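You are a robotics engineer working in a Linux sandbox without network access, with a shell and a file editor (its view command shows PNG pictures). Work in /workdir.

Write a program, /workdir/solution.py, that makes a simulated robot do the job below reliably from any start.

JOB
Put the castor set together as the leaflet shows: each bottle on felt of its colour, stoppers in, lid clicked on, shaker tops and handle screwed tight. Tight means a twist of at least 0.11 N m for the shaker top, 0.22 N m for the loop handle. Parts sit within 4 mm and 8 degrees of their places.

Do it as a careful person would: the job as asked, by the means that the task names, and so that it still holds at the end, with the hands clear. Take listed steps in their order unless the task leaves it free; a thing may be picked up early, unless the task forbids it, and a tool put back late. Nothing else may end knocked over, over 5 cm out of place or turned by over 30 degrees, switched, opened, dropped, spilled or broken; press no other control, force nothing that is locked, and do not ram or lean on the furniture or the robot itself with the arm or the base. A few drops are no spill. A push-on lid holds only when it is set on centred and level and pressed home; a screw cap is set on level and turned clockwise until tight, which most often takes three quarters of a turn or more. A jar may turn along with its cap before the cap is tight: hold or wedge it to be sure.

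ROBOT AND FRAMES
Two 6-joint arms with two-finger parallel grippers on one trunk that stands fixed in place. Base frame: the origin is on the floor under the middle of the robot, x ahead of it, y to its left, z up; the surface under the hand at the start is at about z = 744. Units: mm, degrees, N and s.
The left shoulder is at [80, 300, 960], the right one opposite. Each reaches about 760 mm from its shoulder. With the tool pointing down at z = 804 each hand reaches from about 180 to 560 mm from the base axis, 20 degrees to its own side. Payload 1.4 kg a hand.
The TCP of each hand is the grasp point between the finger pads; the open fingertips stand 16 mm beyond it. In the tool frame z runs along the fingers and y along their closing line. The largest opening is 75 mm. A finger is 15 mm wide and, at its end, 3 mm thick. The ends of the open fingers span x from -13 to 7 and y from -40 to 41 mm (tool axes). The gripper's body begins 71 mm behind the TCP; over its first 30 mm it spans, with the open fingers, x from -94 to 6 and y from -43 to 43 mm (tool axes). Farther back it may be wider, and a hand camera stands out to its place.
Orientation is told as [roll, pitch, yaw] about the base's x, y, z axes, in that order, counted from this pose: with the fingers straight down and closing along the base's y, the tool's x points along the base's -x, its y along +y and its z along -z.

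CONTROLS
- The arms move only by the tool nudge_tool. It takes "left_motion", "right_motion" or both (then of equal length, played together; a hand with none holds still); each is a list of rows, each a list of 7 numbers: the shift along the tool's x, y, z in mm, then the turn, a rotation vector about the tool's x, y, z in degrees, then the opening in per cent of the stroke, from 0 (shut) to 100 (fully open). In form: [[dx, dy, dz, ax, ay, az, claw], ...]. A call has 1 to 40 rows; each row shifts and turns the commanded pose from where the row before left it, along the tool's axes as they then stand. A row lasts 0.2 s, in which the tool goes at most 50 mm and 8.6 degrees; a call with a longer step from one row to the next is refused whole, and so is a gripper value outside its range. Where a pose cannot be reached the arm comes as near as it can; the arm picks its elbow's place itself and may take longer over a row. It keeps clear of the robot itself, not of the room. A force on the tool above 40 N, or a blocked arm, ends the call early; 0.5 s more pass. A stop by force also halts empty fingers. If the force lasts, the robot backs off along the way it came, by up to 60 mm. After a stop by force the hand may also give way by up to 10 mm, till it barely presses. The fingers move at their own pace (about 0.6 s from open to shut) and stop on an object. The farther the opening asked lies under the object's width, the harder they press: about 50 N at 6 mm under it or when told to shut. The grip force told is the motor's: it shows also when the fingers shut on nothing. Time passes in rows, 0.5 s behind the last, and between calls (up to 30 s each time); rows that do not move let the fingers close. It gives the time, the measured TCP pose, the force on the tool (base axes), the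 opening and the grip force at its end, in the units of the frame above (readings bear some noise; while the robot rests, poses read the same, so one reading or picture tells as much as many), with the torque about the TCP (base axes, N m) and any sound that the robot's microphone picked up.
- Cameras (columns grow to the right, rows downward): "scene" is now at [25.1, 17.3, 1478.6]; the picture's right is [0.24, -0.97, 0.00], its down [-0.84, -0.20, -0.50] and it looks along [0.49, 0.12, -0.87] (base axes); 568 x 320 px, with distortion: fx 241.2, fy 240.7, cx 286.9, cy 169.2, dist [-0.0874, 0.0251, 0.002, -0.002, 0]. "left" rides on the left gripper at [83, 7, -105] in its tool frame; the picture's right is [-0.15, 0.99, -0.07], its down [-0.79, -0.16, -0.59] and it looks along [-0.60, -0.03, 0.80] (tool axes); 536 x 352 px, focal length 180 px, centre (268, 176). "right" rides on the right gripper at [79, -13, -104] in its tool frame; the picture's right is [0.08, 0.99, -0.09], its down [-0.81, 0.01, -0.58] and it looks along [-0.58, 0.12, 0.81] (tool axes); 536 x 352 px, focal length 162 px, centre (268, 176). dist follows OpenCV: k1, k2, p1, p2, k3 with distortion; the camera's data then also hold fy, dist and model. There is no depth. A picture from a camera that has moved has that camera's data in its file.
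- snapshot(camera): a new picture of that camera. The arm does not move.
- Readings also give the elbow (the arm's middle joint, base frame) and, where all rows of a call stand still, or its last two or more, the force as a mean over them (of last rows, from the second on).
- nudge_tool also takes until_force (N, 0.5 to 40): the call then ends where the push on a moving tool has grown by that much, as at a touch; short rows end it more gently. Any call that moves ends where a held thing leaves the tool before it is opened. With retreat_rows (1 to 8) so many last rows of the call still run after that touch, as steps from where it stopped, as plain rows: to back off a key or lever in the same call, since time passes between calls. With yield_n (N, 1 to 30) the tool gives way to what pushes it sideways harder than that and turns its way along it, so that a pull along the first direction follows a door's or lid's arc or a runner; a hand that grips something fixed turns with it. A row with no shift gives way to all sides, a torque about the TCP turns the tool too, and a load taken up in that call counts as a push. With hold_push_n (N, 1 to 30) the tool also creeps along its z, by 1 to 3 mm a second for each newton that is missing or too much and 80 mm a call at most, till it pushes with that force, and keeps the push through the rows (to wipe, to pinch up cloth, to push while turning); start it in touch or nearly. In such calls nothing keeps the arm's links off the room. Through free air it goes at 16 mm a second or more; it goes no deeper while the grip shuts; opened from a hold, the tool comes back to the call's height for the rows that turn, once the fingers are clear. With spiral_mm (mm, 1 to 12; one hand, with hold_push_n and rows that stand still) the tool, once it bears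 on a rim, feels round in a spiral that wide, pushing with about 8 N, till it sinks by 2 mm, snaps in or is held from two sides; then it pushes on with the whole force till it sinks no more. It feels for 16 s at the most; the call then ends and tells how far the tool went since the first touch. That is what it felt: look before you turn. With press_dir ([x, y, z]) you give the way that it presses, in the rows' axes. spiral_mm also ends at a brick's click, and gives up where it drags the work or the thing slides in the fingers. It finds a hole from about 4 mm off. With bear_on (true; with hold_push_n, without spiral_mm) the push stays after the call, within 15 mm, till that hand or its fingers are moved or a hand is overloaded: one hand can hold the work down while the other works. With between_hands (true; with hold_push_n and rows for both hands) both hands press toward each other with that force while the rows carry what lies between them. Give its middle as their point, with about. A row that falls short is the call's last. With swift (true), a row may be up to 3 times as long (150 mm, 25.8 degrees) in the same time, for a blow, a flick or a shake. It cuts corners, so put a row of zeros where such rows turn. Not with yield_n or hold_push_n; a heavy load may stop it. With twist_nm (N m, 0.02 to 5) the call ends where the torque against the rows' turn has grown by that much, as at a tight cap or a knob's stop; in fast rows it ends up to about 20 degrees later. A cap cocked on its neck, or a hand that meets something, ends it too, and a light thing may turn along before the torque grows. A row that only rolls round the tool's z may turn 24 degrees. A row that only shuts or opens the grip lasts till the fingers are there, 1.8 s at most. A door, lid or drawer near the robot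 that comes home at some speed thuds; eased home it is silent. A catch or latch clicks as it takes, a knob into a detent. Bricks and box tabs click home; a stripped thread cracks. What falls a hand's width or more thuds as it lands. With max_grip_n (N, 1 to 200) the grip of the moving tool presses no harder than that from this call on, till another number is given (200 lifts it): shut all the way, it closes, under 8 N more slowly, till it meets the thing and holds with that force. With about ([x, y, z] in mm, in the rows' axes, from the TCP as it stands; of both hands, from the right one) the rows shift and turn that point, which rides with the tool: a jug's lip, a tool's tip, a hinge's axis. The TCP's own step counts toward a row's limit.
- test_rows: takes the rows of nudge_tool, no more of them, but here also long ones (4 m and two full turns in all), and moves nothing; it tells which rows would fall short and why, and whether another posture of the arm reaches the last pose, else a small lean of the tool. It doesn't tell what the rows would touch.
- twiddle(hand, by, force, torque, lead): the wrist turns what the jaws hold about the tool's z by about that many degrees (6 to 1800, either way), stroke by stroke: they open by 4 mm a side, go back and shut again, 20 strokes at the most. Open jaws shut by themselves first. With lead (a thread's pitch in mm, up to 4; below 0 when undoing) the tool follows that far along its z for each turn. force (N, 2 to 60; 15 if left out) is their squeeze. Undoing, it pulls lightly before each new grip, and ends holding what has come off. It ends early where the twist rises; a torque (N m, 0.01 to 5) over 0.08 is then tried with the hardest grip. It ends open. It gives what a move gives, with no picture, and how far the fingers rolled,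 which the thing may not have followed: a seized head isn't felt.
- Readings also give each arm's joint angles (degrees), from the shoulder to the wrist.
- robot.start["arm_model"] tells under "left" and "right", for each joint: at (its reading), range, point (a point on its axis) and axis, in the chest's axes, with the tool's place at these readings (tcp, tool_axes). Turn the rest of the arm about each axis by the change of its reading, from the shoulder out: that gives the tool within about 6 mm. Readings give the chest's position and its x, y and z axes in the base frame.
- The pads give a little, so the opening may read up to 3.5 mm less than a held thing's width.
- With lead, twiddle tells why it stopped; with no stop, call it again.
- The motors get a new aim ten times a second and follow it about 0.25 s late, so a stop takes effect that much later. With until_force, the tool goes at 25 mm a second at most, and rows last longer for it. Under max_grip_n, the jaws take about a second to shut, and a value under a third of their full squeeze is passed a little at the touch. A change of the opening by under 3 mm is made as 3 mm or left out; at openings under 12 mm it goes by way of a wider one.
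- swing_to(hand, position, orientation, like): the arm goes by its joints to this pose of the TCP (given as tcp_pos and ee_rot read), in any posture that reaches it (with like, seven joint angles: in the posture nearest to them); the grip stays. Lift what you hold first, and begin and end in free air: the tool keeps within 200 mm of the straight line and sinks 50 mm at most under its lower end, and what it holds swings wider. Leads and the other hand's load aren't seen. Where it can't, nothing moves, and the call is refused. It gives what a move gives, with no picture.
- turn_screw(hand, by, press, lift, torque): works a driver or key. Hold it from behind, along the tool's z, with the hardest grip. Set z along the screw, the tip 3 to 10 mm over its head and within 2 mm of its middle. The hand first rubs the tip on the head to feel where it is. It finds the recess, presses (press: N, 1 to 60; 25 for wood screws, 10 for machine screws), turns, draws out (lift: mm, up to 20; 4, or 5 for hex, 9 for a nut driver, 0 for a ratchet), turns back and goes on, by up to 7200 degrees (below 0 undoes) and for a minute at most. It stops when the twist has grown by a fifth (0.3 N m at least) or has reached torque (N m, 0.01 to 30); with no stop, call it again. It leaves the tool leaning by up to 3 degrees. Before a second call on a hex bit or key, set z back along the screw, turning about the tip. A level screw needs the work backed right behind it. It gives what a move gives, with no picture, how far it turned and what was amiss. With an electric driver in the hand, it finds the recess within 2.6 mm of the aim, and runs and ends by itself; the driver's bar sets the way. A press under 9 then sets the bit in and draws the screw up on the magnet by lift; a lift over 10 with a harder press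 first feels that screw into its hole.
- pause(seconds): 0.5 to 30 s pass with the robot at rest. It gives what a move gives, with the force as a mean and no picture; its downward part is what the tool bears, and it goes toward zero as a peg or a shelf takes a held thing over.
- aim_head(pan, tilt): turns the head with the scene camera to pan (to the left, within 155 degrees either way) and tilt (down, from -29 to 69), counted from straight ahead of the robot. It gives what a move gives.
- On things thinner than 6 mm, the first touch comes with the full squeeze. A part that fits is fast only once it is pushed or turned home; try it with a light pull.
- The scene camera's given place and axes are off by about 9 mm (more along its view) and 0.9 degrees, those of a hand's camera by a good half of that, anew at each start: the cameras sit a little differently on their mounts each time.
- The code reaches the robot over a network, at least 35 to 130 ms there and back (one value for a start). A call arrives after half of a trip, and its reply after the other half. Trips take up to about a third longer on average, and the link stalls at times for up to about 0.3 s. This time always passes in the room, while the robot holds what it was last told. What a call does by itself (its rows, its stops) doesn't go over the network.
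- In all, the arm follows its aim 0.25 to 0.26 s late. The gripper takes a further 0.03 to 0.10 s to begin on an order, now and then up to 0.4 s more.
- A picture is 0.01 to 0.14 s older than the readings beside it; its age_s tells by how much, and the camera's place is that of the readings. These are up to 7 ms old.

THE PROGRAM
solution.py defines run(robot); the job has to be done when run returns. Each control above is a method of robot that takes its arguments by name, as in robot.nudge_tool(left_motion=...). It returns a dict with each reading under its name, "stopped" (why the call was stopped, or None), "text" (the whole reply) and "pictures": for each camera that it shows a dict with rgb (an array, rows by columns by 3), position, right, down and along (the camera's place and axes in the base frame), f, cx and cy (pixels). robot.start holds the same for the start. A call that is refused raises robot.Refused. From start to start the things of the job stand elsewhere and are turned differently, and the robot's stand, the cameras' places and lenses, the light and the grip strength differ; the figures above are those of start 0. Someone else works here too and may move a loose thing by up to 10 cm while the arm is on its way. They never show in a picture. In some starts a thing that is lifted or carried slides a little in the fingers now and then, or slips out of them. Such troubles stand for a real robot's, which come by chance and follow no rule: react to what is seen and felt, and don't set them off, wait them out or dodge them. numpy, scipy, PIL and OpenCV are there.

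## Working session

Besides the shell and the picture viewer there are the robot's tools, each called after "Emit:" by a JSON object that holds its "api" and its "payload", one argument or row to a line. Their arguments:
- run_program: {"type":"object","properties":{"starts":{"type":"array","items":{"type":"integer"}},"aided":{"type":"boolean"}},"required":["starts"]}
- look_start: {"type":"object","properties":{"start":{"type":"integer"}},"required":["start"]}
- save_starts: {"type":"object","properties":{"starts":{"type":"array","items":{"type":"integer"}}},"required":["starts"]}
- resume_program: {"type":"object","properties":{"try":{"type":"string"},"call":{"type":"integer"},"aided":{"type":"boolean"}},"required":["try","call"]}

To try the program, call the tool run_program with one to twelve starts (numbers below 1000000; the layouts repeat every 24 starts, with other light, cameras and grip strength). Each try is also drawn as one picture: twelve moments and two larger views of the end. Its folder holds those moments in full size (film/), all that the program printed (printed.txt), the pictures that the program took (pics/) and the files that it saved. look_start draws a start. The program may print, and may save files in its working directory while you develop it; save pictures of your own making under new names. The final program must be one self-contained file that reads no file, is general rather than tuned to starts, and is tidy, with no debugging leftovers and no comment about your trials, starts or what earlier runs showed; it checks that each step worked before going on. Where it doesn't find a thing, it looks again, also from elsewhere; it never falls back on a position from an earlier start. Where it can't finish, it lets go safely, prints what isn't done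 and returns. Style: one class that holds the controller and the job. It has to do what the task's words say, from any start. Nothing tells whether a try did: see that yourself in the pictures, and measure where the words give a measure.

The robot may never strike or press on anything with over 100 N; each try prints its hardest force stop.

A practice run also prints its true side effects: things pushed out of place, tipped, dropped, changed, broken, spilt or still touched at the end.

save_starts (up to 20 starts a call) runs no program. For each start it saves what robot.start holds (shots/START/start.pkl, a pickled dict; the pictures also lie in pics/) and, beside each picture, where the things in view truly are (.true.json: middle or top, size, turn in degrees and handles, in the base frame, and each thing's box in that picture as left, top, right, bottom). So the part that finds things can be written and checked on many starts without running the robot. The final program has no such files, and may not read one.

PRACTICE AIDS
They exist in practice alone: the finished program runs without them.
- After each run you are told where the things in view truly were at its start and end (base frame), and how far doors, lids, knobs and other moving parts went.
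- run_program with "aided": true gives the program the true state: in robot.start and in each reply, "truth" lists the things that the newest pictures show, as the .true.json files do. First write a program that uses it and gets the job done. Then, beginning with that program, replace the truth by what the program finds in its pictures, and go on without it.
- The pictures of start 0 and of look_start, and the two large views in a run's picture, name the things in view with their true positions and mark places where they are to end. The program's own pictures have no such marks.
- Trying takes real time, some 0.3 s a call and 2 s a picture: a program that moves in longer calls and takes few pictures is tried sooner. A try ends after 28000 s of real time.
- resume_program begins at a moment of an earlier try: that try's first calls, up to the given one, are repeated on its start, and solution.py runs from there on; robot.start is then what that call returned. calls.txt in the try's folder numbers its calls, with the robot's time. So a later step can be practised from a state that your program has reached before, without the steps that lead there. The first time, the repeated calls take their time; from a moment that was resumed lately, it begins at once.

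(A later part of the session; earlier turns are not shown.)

View /workdir/v.png

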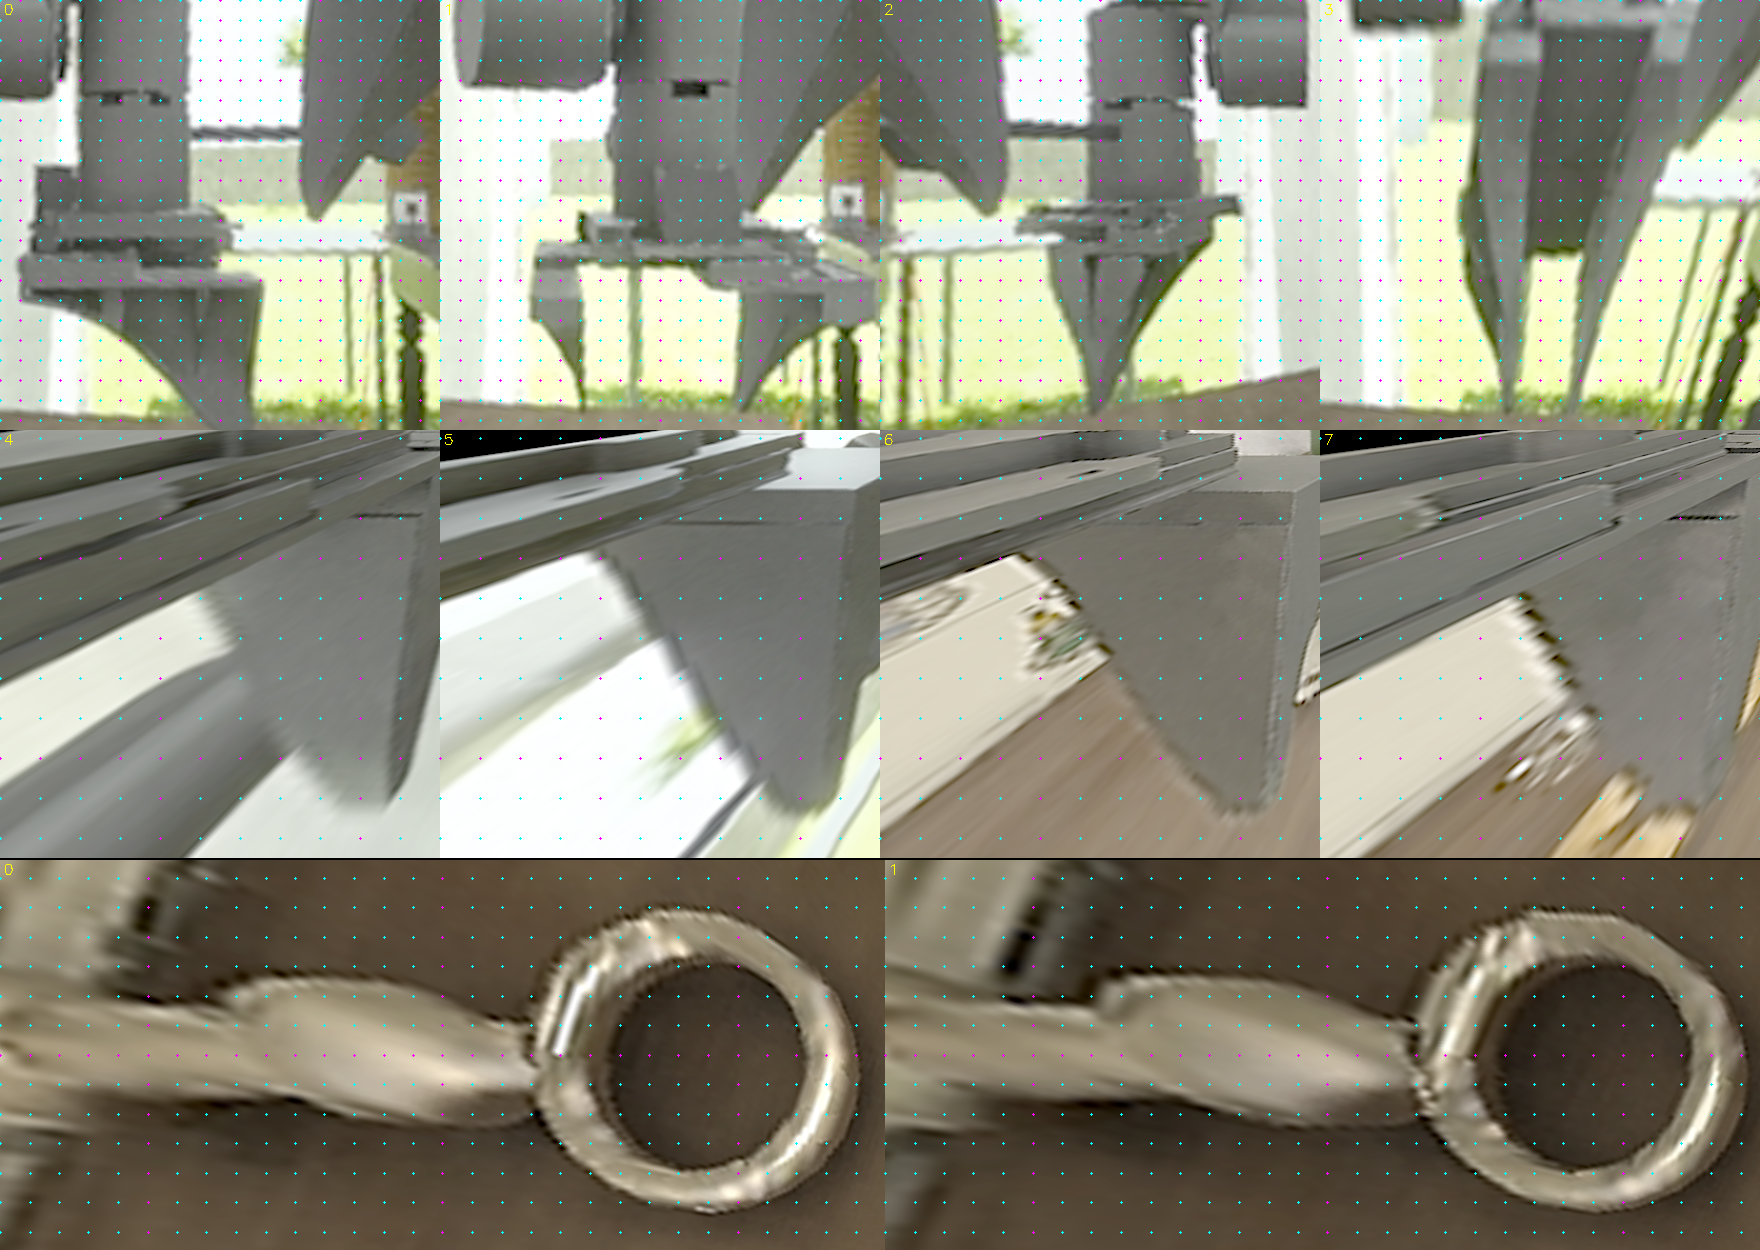

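```bash
cd /workdir && ls . src dev runs && cat src/a_geom.py src/b_arm.py
```

```text
.:
dev
m0.png
m1.png
pics
runs
shots
show.py
solution.py
src
start0
tr.py
v.png
v2.png

dev:
a1.py
a10.py
a2.py
a3.py
a4.py
a5.py
a6.py
a7.py
a8.py
a9.py
base.py
e1.py
e2.py
e3.py
e4.py
e5.py
lib.py
sfm.py
sfm6.pkl
util.py
v10.pkl
v10b.pkl
v6.pkl

runs:
003_start12
004_start0
005_start0
006_start4
007_start1
008_start1
009_start1
010_start0

src:
a_geom.py
b_arm.py
c_cam.py
d_shapes.py
e_fit.py
"""Assembles the castor set: frame, five bottles, stoppers, shaker tops, lid and handle.

The arms are first calibrated from their own hand cameras.  Every part is then located by
fitting its outline to several pictures, and every step is checked before the next begins.
Lengths are in mm and angles in degrees; part dimensions are given for a set of scale 1.
"""
import itertools
from types import SimpleNamespace as Record

import cv2
import numpy as np
from scipy import ndimage, sparse
from scipy.linalg import block_diag
from scipy.sparse.csgraph import connected_components
from scipy.spatial.transform import Rotation

HANDS = ("left", "right")
SIDE = {"left": 1.0, "right": -1.0}
OTHER = {"left": "right", "right": "left"}
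UP = np.array([0.0, 0.0, 1.0])
TOOL_DOWN = np.diag([-1.0, 1.0, -1.0])


# ---------------------------------------------------------------- geometry

def vec(*values):
    return np.array(values, float)


def length(v):
    return np.linalg.norm(v, axis=-1)


def unit(v):
    return v / np.maximum(length(v), 1e-9)[..., None]


def wrap(angle, period=360.0):
    return (angle + period / 2) % period - period / 2


def heading(v):
    return np.degrees(np.arctan2(v[..., 1], v[..., 0]))


def bearing(angle):
    """Level unit vector(s) at the given heading."""
    a = np.radians(angle)
    return np.stack([np.cos(a), np.sin(a), np.zeros_like(a)], -1)


def rotation(turn):
    return cv2.Rodrigues(np.radians(np.asarray(turn, float)))[0]


def turn_of(matrix):
    axis = vec(matrix[2, 1] - matrix[1, 2], matrix[0, 2] - matrix[2, 0], matrix[1, 0] - matrix[0, 1])
    return unit(axis) * np.degrees(np.arctan2(length(axis), np.trace(matrix) - 1))


def turn_between(a, b):
    """The shortest turn that takes direction a to direction b."""
    axis = np.cross(a, b)
    return unit(axis) * np.degrees(np.arctan2(length(axis), a @ b))


def tool_axes(azimuth, tilt, roll=0.0):
    """Fingers down, then leaning by tilt so that they point towards the azimuth."""
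    return rotation(UP * azimuth) @ rotation([0, -tilt, 0]) @ TOOL_DOWN @ rotation([roll, 0, 0])


def skew(v):
    m = np.zeros(v.shape[:-1] + (3, 3))
    m[..., 0, 1], m[..., 0, 2], m[..., 1, 2] = -v[..., 2], v[..., 1], -v[..., 0]
    return m - np.swapaxes(m, -1, -2)


def pose_of(position, axes):
    pose = np.eye(4)
    pose[:3, :3], pose[:3, 3] = axes, position
    return pose


def inverse(pose):
    return pose_of(-pose[:3, :3].T @ pose[:3, 3], pose[:3, :3].T)


def apply(pose, points):
    return np.asarray(points, float) @ pose[:3, :3].T + pose[:3, 3]


def shifted(pose, shift):
    return pose_of(pose[:3, 3] + shift, pose[:3, :3])


def turned(pose, turn, about):
    r = rotation(turn)
    return pose_of(about + r @ (pose[:3, 3] - about), r @ pose[:3, :3])


def blend(a, b, share):
    turn = turn_of(b[:3, :3] @ a[:3, :3].T)
    return pose_of(a[:3, 3] + share * (b[:3, 3] - a[:3, 3]), rotation(turn * share) @ a[:3, :3])


def orthonormal(axes):
    u, _, vt = np.linalg.svd(axes)
    return u @ vt


# ---------------------------------------------------------------- arm model

JOINTS = [0, 1, 3, 4, 5, 6]
STIFFNESS = np.radians(vec(80, 80, 80, 10, 10, 10))     # N m per degree of lag
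FRICTION = vec(0.42, 1.5, 1.1, 1.3, 1.05, 0.8)          # lag of a sliding joint
# Calibration vector: joint zeros, flex per N m and backlash, then the camera's and the base's offsets.
JOINT_ERRORS, CAM_SHIFT, CAM_TURN, BASE_SHIFT, BASE_TURN = (
    slice(0, 18), slice(18, 21), slice(21, 24), slice(24, 27), slice(27, 30))
CAL_PRIOR = np.r_[np.zeros(6), 0.07, 0.05, 0.05, 0.3, 0.3, 0.3, 0.13, 0.12, 0.12, 0.11, 0.1, 0.06, np.zeros(12)]
CAL_SIGMA = np.r_[0.01, 1, 1, 3, 2, 2, 0.03, 0.03, 0.03, 0.12, 0.12, 0.12, np.full(6, 0.05),
                  3.5, 3.5, 3.5, 0.35, 0.35, 0.35, 20, 20, 20, 2, 2, 2]


def read_pose(reading, hand):
    axes = Rotation.from_euler("xyz", reading[hand + "_ee_rot"], degrees=True).as_matrix()
    return pose_of(reading[hand + "_tcp_pos"], axes @ TOOL_DOWN)


def make_arm(start, hand):
    model, chest = start["arm_model"][hand], np.array(start["chest position"])
    axes = unit(np.array(model["axis"])[JOINTS])
    angles = np.array(model["at"])[JOINTS]
    return Record(
        hand=hand, home=angles, limits=np.array(model["range"])[JOINTS], axes=axes, cross=skew(axes),
        points=np.array(model["point"])[JOINTS] + chest,
        tool=pose_of(np.array(model["tcp"]) + chest, orthonormal(np.array(model["tool_axes"]).T)),
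        mount=inverse(read_pose(start, hand)) @ told_pose(start["pictures"][hand]),
        cal=CAL_PRIOR.copy(), motors=angles.copy(), aim=angles.copy(),
        opening=start[hand + "_grip_width"], held=None)


def chain(arm, q):
    """Tool pose, and a point and the direction of each joint axis."""
    a = np.radians(q - arm.home)[:, None, None]
    turns = np.eye(3) + np.sin(a) * arm.cross + (1 - np.cos(a)) * (arm.cross @ arm.cross)
    r, t = np.eye(3), np.zeros(3)
    points, axes = np.empty((6, 3)), np.empty((6, 3))
    for j in range(6):
        points[j], axes[j] = r @ arm.points[j] + t, r @ arm.axes[j]
        r = r @ turns[j]
        t = points[j] - r @ arm.points[j]
    return pose_of(t, r) @ arm.tool, points, axes


def jacobian(points, axes, at):
    """Shift (mm) and turn (degrees) at a point for one degree of each joint."""
    return np.vstack([np.radians(skew(axes) @ (at - points)[..., None])[..., 0].T, axes.T])


def solve_joints(arm, pose, q, margin=3.0):
    """Joint angles for a tool pose, or None where the arm cannot reach it."""
    weights = vec(1, 1, 1, 3.5, 3.5, 3.5)
    low, high = arm.limits[:, 0] + margin, arm.limits[:, 1] - margin
    low[2] = 20 + 2 * margin                              # the elbow stays bent
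    last = np.inf
    for _ in range(40):
        now, points, axes = chain(arm, q)
        error = np.r_[pose[:3, 3] - now[:3, 3], turn_of(pose[:3, :3] @ now[:3, :3].T)] * weights
        size = length(error)
        if size < 0.02:
            return q
        if abs(last - size) < 0.01 * size:
            break
        last = size
        jac = jacobian(points, axes, now[:3, 3]) * weights[:, None]
        step = np.linalg.solve(jac.T @ jac + 0.01 * np.eye(6), jac.T @ error)
        q = np.clip(q + step * min(1, 25 / np.abs(step).max()), low, high)
    return None


def read_motors(arm, reading):
    """Motor angles, refined by the tool position, which is told more finely."""
    q = np.array(reading[arm.hand + "_joint angles"])[JOINTS]
    now, points, axes = chain(arm, q)
    told = read_pose(reading, arm.hand)
    weights = vec(0.4, 0.4, 0.4, 1, 1, 1)
    error = np.r_[told[:3, 3] - now[:3, 3], turn_of(told[:3, :3] @ now[:3, :3].T)] * weights
    jac = jacobian(points, axes, now[:3, 3]) * weights[:, None]
    return q + np.linalg.solve(jac.T @ jac + np.eye(6), jac.T @ error)


def holding_torque(arm, q):
    """Torque (N m) with which each motor carries the arm's weight."""
    tool, p, axes = chain(arm, q)
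    links = [(1.3, (p[1] + p[2]) / 2), (1.0, (p[2] + p[3]) / 2), (0.47, 0.3 * p[3] + 0.7 * p[4]),
             (0.4, p[5]), (0.7, apply(tool, [-35, 0, -95]))]
    torque = np.zeros(6)
    for j, (mass, centre) in enumerate(links, 2):
        lever = centre - p[:j]
        torque[:j] += 9.81e-3 * mass * (axes[:j, 0] * lever[:, 1] - axes[:j, 1] * lever[:, 0])
    return torque


def joint_error_basis(arm, motors, lag):
    """Maps the joint part of the calibration vector to link angle minus motor angle."""
    torque = holding_torque(arm, motors) + STIFFNESS * lag
    return np.hstack([np.eye(6), -np.diag(torque), -np.diag(np.tanh(torque / 0.08))])


def link_angles(arm, motors, lag):
    return motors + joint_error_basis(arm, motors, lag) @ arm.cal[JOINT_ERRORS]


def camera_mount(arm):
    return pose_of(arm.mount[:3, 3] + arm.cal[CAM_SHIFT], rotation(arm.cal[CAM_TURN]) @ arm.mount[:3, :3])


def arm_base(arm):
    """Takes the arm model's frame to the frame of the table."""
    return shifted(turned(np.eye(4), arm.cal[BASE_TURN], arm.points[0]), arm.cal[BASE_SHIFT])
```

```bash
cd /workdir && cat src/c_cam.py src/d_shapes.py src/e_fit.py
```

```text
# ---------------------------------------------------------------- cameras and calibration

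def told_pose(picture):
    return pose_of(picture["position"], orthonormal(np.c_[picture["right"], picture["down"], picture["along"]]))


def make_view(picture, arm=None):
    """An undistorted picture together with all that fixes its camera's pose."""
    rgb, f = np.ascontiguousarray(picture["rgb"], np.uint8), picture["f"]
    if arm is None:
        lens = np.array([[f, 0, picture["cx"]], [0, picture.get("fy", f), picture["cy"]], [0, 0, 1]])
        ideal = np.array([[f, 0, picture["cx"]], [0, f, picture["cy"]], [0, 0, 1]])
        rgb = cv2.undistort(rgb, lens, np.array(picture.get("dist", np.zeros(5)), float), None, ideal)
    view = Record(rgb=rgb, f=f, centre=vec(picture["cx"], picture["cy"]), told=told_pose(picture),
                  arm=arm, slack=np.zeros(6), edges={})
    if arm is not None:
        view.motors, view.opening = arm.motors.copy(), arm.opening
        view.basis = joint_error_basis(arm, arm.motors, arm.aim - arm.motors)
    place_view(view)
    return view


def place_view(view):
    """Sets the view's pose; returns its derivatives by the arm's calibration and by its own slack."""
    arm = view.arm
    if arm is None:
        view.pose = shifted(turned(view.told, view.slack[3:], view.told[:3, 3]), view.slack[:3])
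        return None, np.eye(6)
    tool, points, axes = chain(arm, view.motors + view.basis @ arm.cal[JOINT_ERRORS] + view.slack)
    base = arm_base(arm)
    view.tool = base @ tool
    view.pose = view.tool @ camera_mount(arm)
    points = apply(base, points)
    jac = jacobian(points, axes @ base[:3, :3].T, view.pose[:3, 3])
    return np.hstack([jac @ view.basis, block_diag(view.tool[:3, :3], view.tool[:3, :3]), np.eye(6, 3),
                      jacobian(points[[0, 0, 0]], np.eye(3), view.pose[:3, 3])]), jac


def project(view, points):
    local = (points - view.pose[:3, 3]) @ view.pose[:3, :3]
    depth = local[..., 2:]
    return np.where(depth > 5, local[..., :2] / np.maximum(depth, 5) * view.f + view.centre, -1e4)


def rays(view, pixels):
    xy = (np.asarray(pixels, float) - view.centre) / view.f
    return unit(np.concatenate([xy, np.ones_like(xy[..., :1])], -1) @ view.pose[:3, :3].T)


def at_height(view, pixels, z):
    d = rays(view, pixels)
    return view.pose[:3, 3] + d * (z - view.pose[2, 3]) / np.minimum(d[..., 2:], -1e-3)


def find_features(view):
    grey = cv2.cvtColor(view.rgb, cv2.COLOR_RGB2GRAY)
    sift = cv2.SIFT_create(1500, 3, 0.01, enable_precise_upscale=True)
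    keys, codes = sift.detectAndCompute(grey, cv2.erode(view.clear.astype(np.uint8), np.ones((7, 7))))
    keep = [i for i, key in enumerate(keys) if key.size < 10]
    if not keep:
        return np.zeros((0, 2)), np.zeros((0, 128), np.float32)
    return np.array([keys[i].pt for i in keep]), np.sqrt(codes[keep] / codes[keep].sum(1, keepdims=True))


def match_features(view_a, view_b, features_a, features_b, calibrated):
    """Index pairs of features that show the same point."""
    (pixels_a, codes_a), (pixels_b, codes_b) = features_a, features_b
    none = np.zeros((0, 2), int)
    if min(len(codes_a), len(codes_b)) < 20:
        return none
    rays_a, rays_b = rays(view_a, pixels_a).astype(np.float32), rays(view_b, pixels_b).astype(np.float32)
    base = unit(view_b.pose[:3, 3] - view_a.pose[:3, 3]).astype(np.float32)
    alike = codes_a @ codes_b.T
    a, b = np.arange(len(alike)), alike.argmax(1)
    best = alike[a, b]
    keep = alike.max(0)[b] == best
    alike[a, b] = 0
    keep &= 1 - best < (0.8 if calibrated else 0.62) * (1 - alike.max(1))
    off_plane = np.abs((np.cross(base, rays_a) * rays_b[b]).sum(1))
    keep &= off_plane < (0.006 if calibrated else 0.2)
    keep &= (rays_a - rays_b[b]) @ base > (0 if calibrated else -0.1)
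    a, b = a[keep], b[keep]
    if len(a) >= 12 and not calibrated:
        _, good = cv2.findEssentialMat((pixels_a[a] - view_a.centre) / view_a.f,
                                       (pixels_b[b] - view_b.centre) / view_b.f,
                                       np.eye(3), cv2.USAC_FAST, 0.99, 0.006)
        if good is None:
            return none
        a, b = a[good.ravel() > 0], b[good.ravel() > 0]
    return np.c_[a, b] if len(a) >= (6 if calibrated else 12) else none


def link_tracks(views, features, calibrated):
    """Sightings of common points, as arrays of view number, point number and image coordinates."""
    first = np.cumsum([0] + [len(pixels) for pixels, _ in features])
    pairs = np.vstack([match_features(views[i], views[j], features[i], features[j], calibrated) + first[[i, j]]
                       for i, j in itertools.combinations(range(len(views)), 2)])
    graph = sparse.coo_matrix((np.ones(len(pairs)), pairs.T), shape=(first[-1], first[-1]))
    track = connected_components(graph, directed=False)[1]
    seen_by = np.repeat(np.arange(len(views)), np.diff(first))
    xy = np.vstack([(pixels - view.centre) / view.f for view, (pixels, _) in zip(views, features)])
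    count = np.bincount(track)[track]
    distinct = np.bincount(np.unique(np.c_[track, seen_by], axis=0)[:, 0])[track]
    keep = (count >= 2) & (distinct >= 0.9 * count)
    return seen_by[keep], np.unique(track[keep], return_inverse=True)[1], xy[keep]


def sum_by(index, values, size):
    total = np.zeros((size,) + values.shape[1:])
    np.add.at(total, index, values)
    return total


def adjust_bundle(arms, views, tracks, tolerances):
    """Fits the arms' calibration to the tracks.  Returns the points and how many each view agrees with."""
    seen_by, point, xy = tracks
    first = np.unique(point, return_index=True)[1]
    n, m, size = len(views), len(first), len(CAL_PRIOR)
    anchors = np.array([view.pose for view in views])[seen_by[first]]
    anchor = anchors[point]
    places = np.c_[xy[first], np.full(m, 2.0)]            # direction and inverse depth (1/m) from the anchor
    focal = np.array([view.f for view in views])[seen_by]
    slack_sigma = [np.full(6, 0.04) if view.arm else vec(7, 7, 7, 0.7, 0.7, 0.7) for view in views]
    prior_weight = np.concatenate([CAL_SIGMA] * len(arms) + slack_sigma) ** -2.0
    for round_, tolerance in enumerate([20.0] * 4 + list(tolerances)):
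        by_unknowns = np.zeros((6 * n, len(prior_weight)))
        for i, view in enumerate(views):
            by_cal, by_slack = place_view(view)
            rows = by_unknowns[6 * i:6 * i + 6]
            rows[:, len(arms) * size + 6 * i:][:, :6] = by_slack
            if view.arm:
                rows[:, HANDS.index(view.arm.hand) * size:][:, :size] = by_cal
        pose = np.array([view.pose for view in views])[seen_by]
        back = np.swapaxes(pose[:, :3, :3], 1, 2)
        spread = np.concatenate([anchor[:, :3, :2], (anchor[:, :3, 3:] - pose[:, :3, 3:]) / 1000], 2)
        ray = np.einsum("nij,nj->ni", spread, places[point]) + anchor[:, :3, 2]
        local = np.einsum("nij,nj->ni", back, ray)
        depth = np.maximum(local[:, 2], 0.1)
        image = local[:, :2] / depth[:, None]
        residual = (image - xy) * focal[:, None]
        miss = length(residual)
        weight = (local[:, 2] > 0.1) / np.hypot(tolerance, miss)
        lens = np.concatenate([np.broadcast_to(np.eye(2), (len(xy), 2, 2)), -image[..., None]], 2)
        by_ray = lens @ back * (focal / depth * weight)[:, None, None]
        by_place = by_ray @ spread
        by_pose = np.concatenate([-by_ray * places[point, 2, None, None] / 1000, np.radians(by_ray @ skew(ray))], 2)
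        residual = residual * weight[:, None]
        place_cov = np.linalg.inv(sum_by(point, np.swapaxes(by_place, 1, 2) @ by_place, m) + 0.3 * np.eye(3))
        place_grad = sum_by(point, np.einsum("nij,ni->nj", by_place, residual), m)
        if round_ >= 4:                                   # the first rounds only triangulate
            mixed = sum_by(seen_by * m + point, np.swapaxes(by_pose, 1, 2) @ by_place, n * m).reshape(n, m, 6, 3)
            gain = (mixed @ place_cov).transpose(0, 2, 1, 3).reshape(6 * n, -1)
            mixed = mixed.transpose(0, 2, 1, 3).reshape(6 * n, -1)
            normal = block_diag(*sum_by(seen_by, np.swapaxes(by_pose, 1, 2) @ by_pose, n)) - gain @ mixed.T
            grad = sum_by(seen_by, np.einsum("nij,ni->nj", by_pose, residual), n).ravel() - gain @ place_grad.ravel()
            for i, view in enumerate(views):              # the fingertips lie near where they are read
                if view.arm:
                    tip, block = view.tool[:3, 3], slice(6 * i, 6 * i + 6)
                    by_camera = np.hstack([np.eye(3), -np.radians(skew(tip - view.pose[:3, 3]))]) / 8
                    normal[block, block] += by_camera.T @ by_camera
                    grad[block] += by_camera.T @ (tip - chain(view.arm, view.motors)[0][:3, 3]) / 8
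            off_prior = np.concatenate([arm.cal - CAL_PRIOR for arm in arms] + [view.slack for view in views])
            step = -np.linalg.solve(by_unknowns.T @ normal @ by_unknowns + np.diag(prior_weight),
                                    by_unknowns.T @ grad + prior_weight * off_prior)
            for i, arm in enumerate(arms):
                arm.cal += step[i * size:(i + 1) * size]
            for view, change in zip(views, step[len(arms) * size:].reshape(n, 6)):
                view.slack += change
            place_grad += (mixed.T @ (by_unknowns @ step)).reshape(m, 3)
        places -= np.einsum("nij,nj->ni", place_cov, place_grad)
        places[:, 2] = np.clip(places[:, 2], 0.01, 12)
    for view in views:
        place_view(view)
    world = anchors[:, :3, 3] + np.einsum("nij,nj->ni", anchors[:, :3, :3],
                                          np.c_[places[:, :2], np.ones(m)]) * 1000 / places[:, 2:]
    sure = np.bincount(point[miss < 0.8], minlength=m) >= 3
    return world[sure], np.bincount(seen_by[(miss < 0.8) & sure[point]], minlength=n)


def calibrate(arms, views):
    features = [find_features(view) for view in views]
    adjust_bundle(arms, views, link_tracks(views, features, False), np.geomspace(8, 0.5, 16))
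    return adjust_bundle(arms, views, link_tracks(views, features, True), np.geomspace(1.0, 0.3, 14))


# ---------------------------------------------------------------- the parts' shapes

def circle(radius, z, centre=(0, 0, 0), count=24):
    return bearing(np.arange(count) * 360 / count) * radius + UP * z + centre


def lathe(profile):
    """Convex pieces of a turned body; the profile lists (radius, height) from the foot up."""
    return [np.vstack([circle(*low), circle(*high)]) for low, high in zip(profile, profile[1:])]


def turned_shape(profile, mouth=()):
    pieces = lathe(profile)
    return Record(pieces=pieces, solids=pieces, lines=[circle(*ring, count=48) for ring in mouth],
                  profile=np.array(profile, float), height=profile[-1][1])


# ---------------------------------------------------------------- fitting outlines to pictures

def sample(image, pixels):
    """Bilinear look-up; zero outside the image."""
    flat = np.ascontiguousarray(pixels, np.float32).reshape(-1, 2)
    grid = np.resize(flat, (-(-len(flat) // 1024), 1024, 2))
    values = cv2.remap(image, grid, None, cv2.INTER_LINEAR).reshape((-1,) + image.shape[2:])
    return values[:len(flat)].reshape(pixels.shape[:-1] + image.shape[2:])


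def edge_field(view, blur):
    """Edge direction as a doubled angle, scaled by the edge's strength against its surroundings."""
    if blur not in view.edges:
        rgb = cv2.GaussianBlur(np.sqrt(view.rgb.astype(np.float32) + 8), (0, 0), blur)
        grey = rgb.mean(2, keepdims=True)
        mixed = grey + 2.0 * (rgb - grey)
        gx, gy = cv2.Scharr(mixed, -1, 1, 0) / 32, cv2.Scharr(mixed, -1, 0, 1) / 32
        xx, xy, yy = (gx * gx).mean(2), (gx * gy).mean(2), (gy * gy).mean(2)
        strength = np.sqrt(xx + yy) + 1e-6
        around = cv2.GaussianBlur(cv2.dilate(strength, np.ones((5, 5))), (0, 0), 1.5 * blur)
        view.edges[blur] = np.dstack([xx - yy, 2 * xy]) / (strength * (around + 0.12 / blur))[..., None]
    return view.edges[blur]


def hull_of(view, points):
    """A convex piece as the view sees it, or None where it is not in front of the camera."""
    pixels = project(view, points)
    front = pixels[:, 0] > -1e4
    if front.sum() < 3:
        return None
    points, pixels = points[front], pixels[front]
    order = cv2.convexHull(pixels.astype(np.float32), returnPoints=False).ravel()
    corners = pixels[order]
    sides = np.roll(corners, -1, 0) - corners
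    normals = unit(sides[:, ::-1] * [1, -1])
    return Record(points=points[order], corners=corners, sides=length(sides), normals=normals,
                  offsets=(normals * corners).sum(1), depth=length(points.mean(0) - view.pose[:3, 3]))


def hulls_of(view, pieces, pose):
    return [hull for hull in (hull_of(view, apply(pose, piece)) for piece in pieces) if hull]


def outside(hull, pixels):
    return (pixels @ hull.normals.T - hull.offsets).max(1)


def paint(view, hulls, grow=0):
    mask = np.zeros(view.rgb.shape[:2], np.uint8)
    for hull in hulls:
        cv2.fillConvexPoly(mask, np.round(hull.corners * 8).astype(np.int32), 1, cv2.LINE_8, 3)
    return cv2.dilate(mask, np.ones((2 * grow + 1, 2 * grow + 1))) > 0


def outline(view, shape, pose, covers=()):
    """Visible points of a shape's silhouette and drawn circles, with their normals in the picture."""
    hulls = hulls_of(view, shape.solids, pose)
    points, normals = [np.zeros((0, 3))], [np.zeros((0, 2))]
    for hull in hulls:
        run = np.r_[0, np.cumsum(hull.sides)]
        at = np.arange(0, run[-1] - 0.1, max(1.5, run[-1] / 120))
        side = np.searchsorted(run, at, "right") - 1
        share = ((at - run[side]) / hull.sides[side])[:, None]
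        along = hull.points[side] * (1 - share) + np.roll(hull.points, -1, 0)[side] * share
        beyond = project(view, along) + 0.2 * hull.normals[side]
        bare = np.ones(len(along), bool)
        for other in hulls:
            bare &= outside(other, beyond) > 0
        points.append(along[bare])
        normals.append(hull.normals[side][bare])
    for line in shape.lines:
        line = apply(pose, line)
        pixels = project(view, line)
        points.append(line)
        normals.append(unit(np.roll(pixels, -1, 0) - np.roll(pixels, 1, 0))[:, ::-1] * [1, -1])
    points, normals = np.vstack(points), np.vstack(normals)
    if not len(points):
        return points, normals
    pixels, depth = project(view, points), length(points - view.pose[:3, 3])
    seen = sample(view.clear, pixels) > 0.99
    for hull in covers:
        seen &= (outside(hull, pixels) > 1) | (depth < hull.depth)
    return points[seen], normals[seen]


def fit_shape(views, shape, pose, reach, others=(), pivot=None, axes=np.eye(3), trust=0.0):
    """Moves a shape until its outline lies on the edges of all views.

    reach holds how far to search: shift along and turn about the axes, and per cent of size.
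    trust is what a change by the whole reach costs.  The score is the mean edge agreement.
    """
    reach = np.r_[reach, np.zeros(7 - len(reach))].astype(float)
    pivot = pose[:3, 3] if pivot is None else pivot
    covers = [[hull for thing in others for hull in hulls_of(view, thing.shape.pieces, thing.pose)] for view in views]
    random = np.random.default_rng(0)

    def changes(steps):
        turn = Rotation.from_rotvec(steps[:, 3:6] @ axes.T, degrees=True).as_matrix()
        change = np.tile(np.eye(4), (len(steps), 1, 1))
        change[:, :3, :3] = turn * (1 + steps[:, 6, None, None] / 100)
        change[:, :3, 3] = pivot + steps[:, :3] @ axes.T - change[:, :3, :3] @ pivot
        return change

    def scorer(step, blur, most):
        base = changes(step[None])[0]
        outlines = [outline(view, shape, base @ pose, cover) for view, cover in zip(views, covers)]
        count = sum(len(points) for points, _ in outlines)
        skip = count // most + 1

        def scores(steps):
            change = changes(steps) @ np.linalg.inv(base)
            total = np.zeros(len(steps))
            for view, (points, normals) in zip(views, outlines):
                points, (nx, ny) = points[::skip], normals[::skip].T
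                if len(points):
                    camera = (inverse(view.pose) @ change)[:, :3].astype(np.float32)
                    local = (camera.reshape(-1, 4) @ np.c_[points, np.ones(len(points))].T.astype(np.float32))
                    local = local.reshape(len(steps), 3, -1)
                    gain = np.float32(view.f) / np.maximum(local[:, 2], 1)
                    field = cv2.remap(edge_field(view, blur), local[:, 0] * gain + float(view.centre[0]),
                                      local[:, 1] * gain + float(view.centre[1]), cv2.INTER_LINEAR)
                    total += field.reshape(len(steps), -1) @ np.c_[nx * nx - ny * ny, 2 * nx * ny].ravel().astype(np.float32)
            return total * skip / max(count, 30)
        return scores, count

    def cost(steps):
        return trust * ((steps / np.maximum(reach, 1e-9)) ** 2).sum(1)

    crowd = np.vstack([np.zeros(7), random.uniform(-1, 1, (1500, 7)) * reach])
    best = crowd[:1]
    for blur, rounds in ((1.6, (40, 30, 20)), (0.8, (25, 20, 15, 12)), (0.7, (12, 10, 10, 8))):
        scores, count = scorer(best[0], blur, 600 if blur > 1 else 2000)
        for kept in rounds:
            best = crowd[np.argsort(cost(crowd) - scores(crowd))[:kept]]
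            a, b, c = best[random.integers(kept, size=(3, 300))]
            crowd = np.vstack([best, a + (b - c) * random.uniform(0, 1, (300, 1))
                               + random.normal(size=(300, 7)) * reach * random.uniform(0, 0.05 * blur ** 2, (300, 1))])
    return Record(pose=changes(best[:1])[0] @ pose, step=best[0], score=scores(best[:1])[0], count=count)
```

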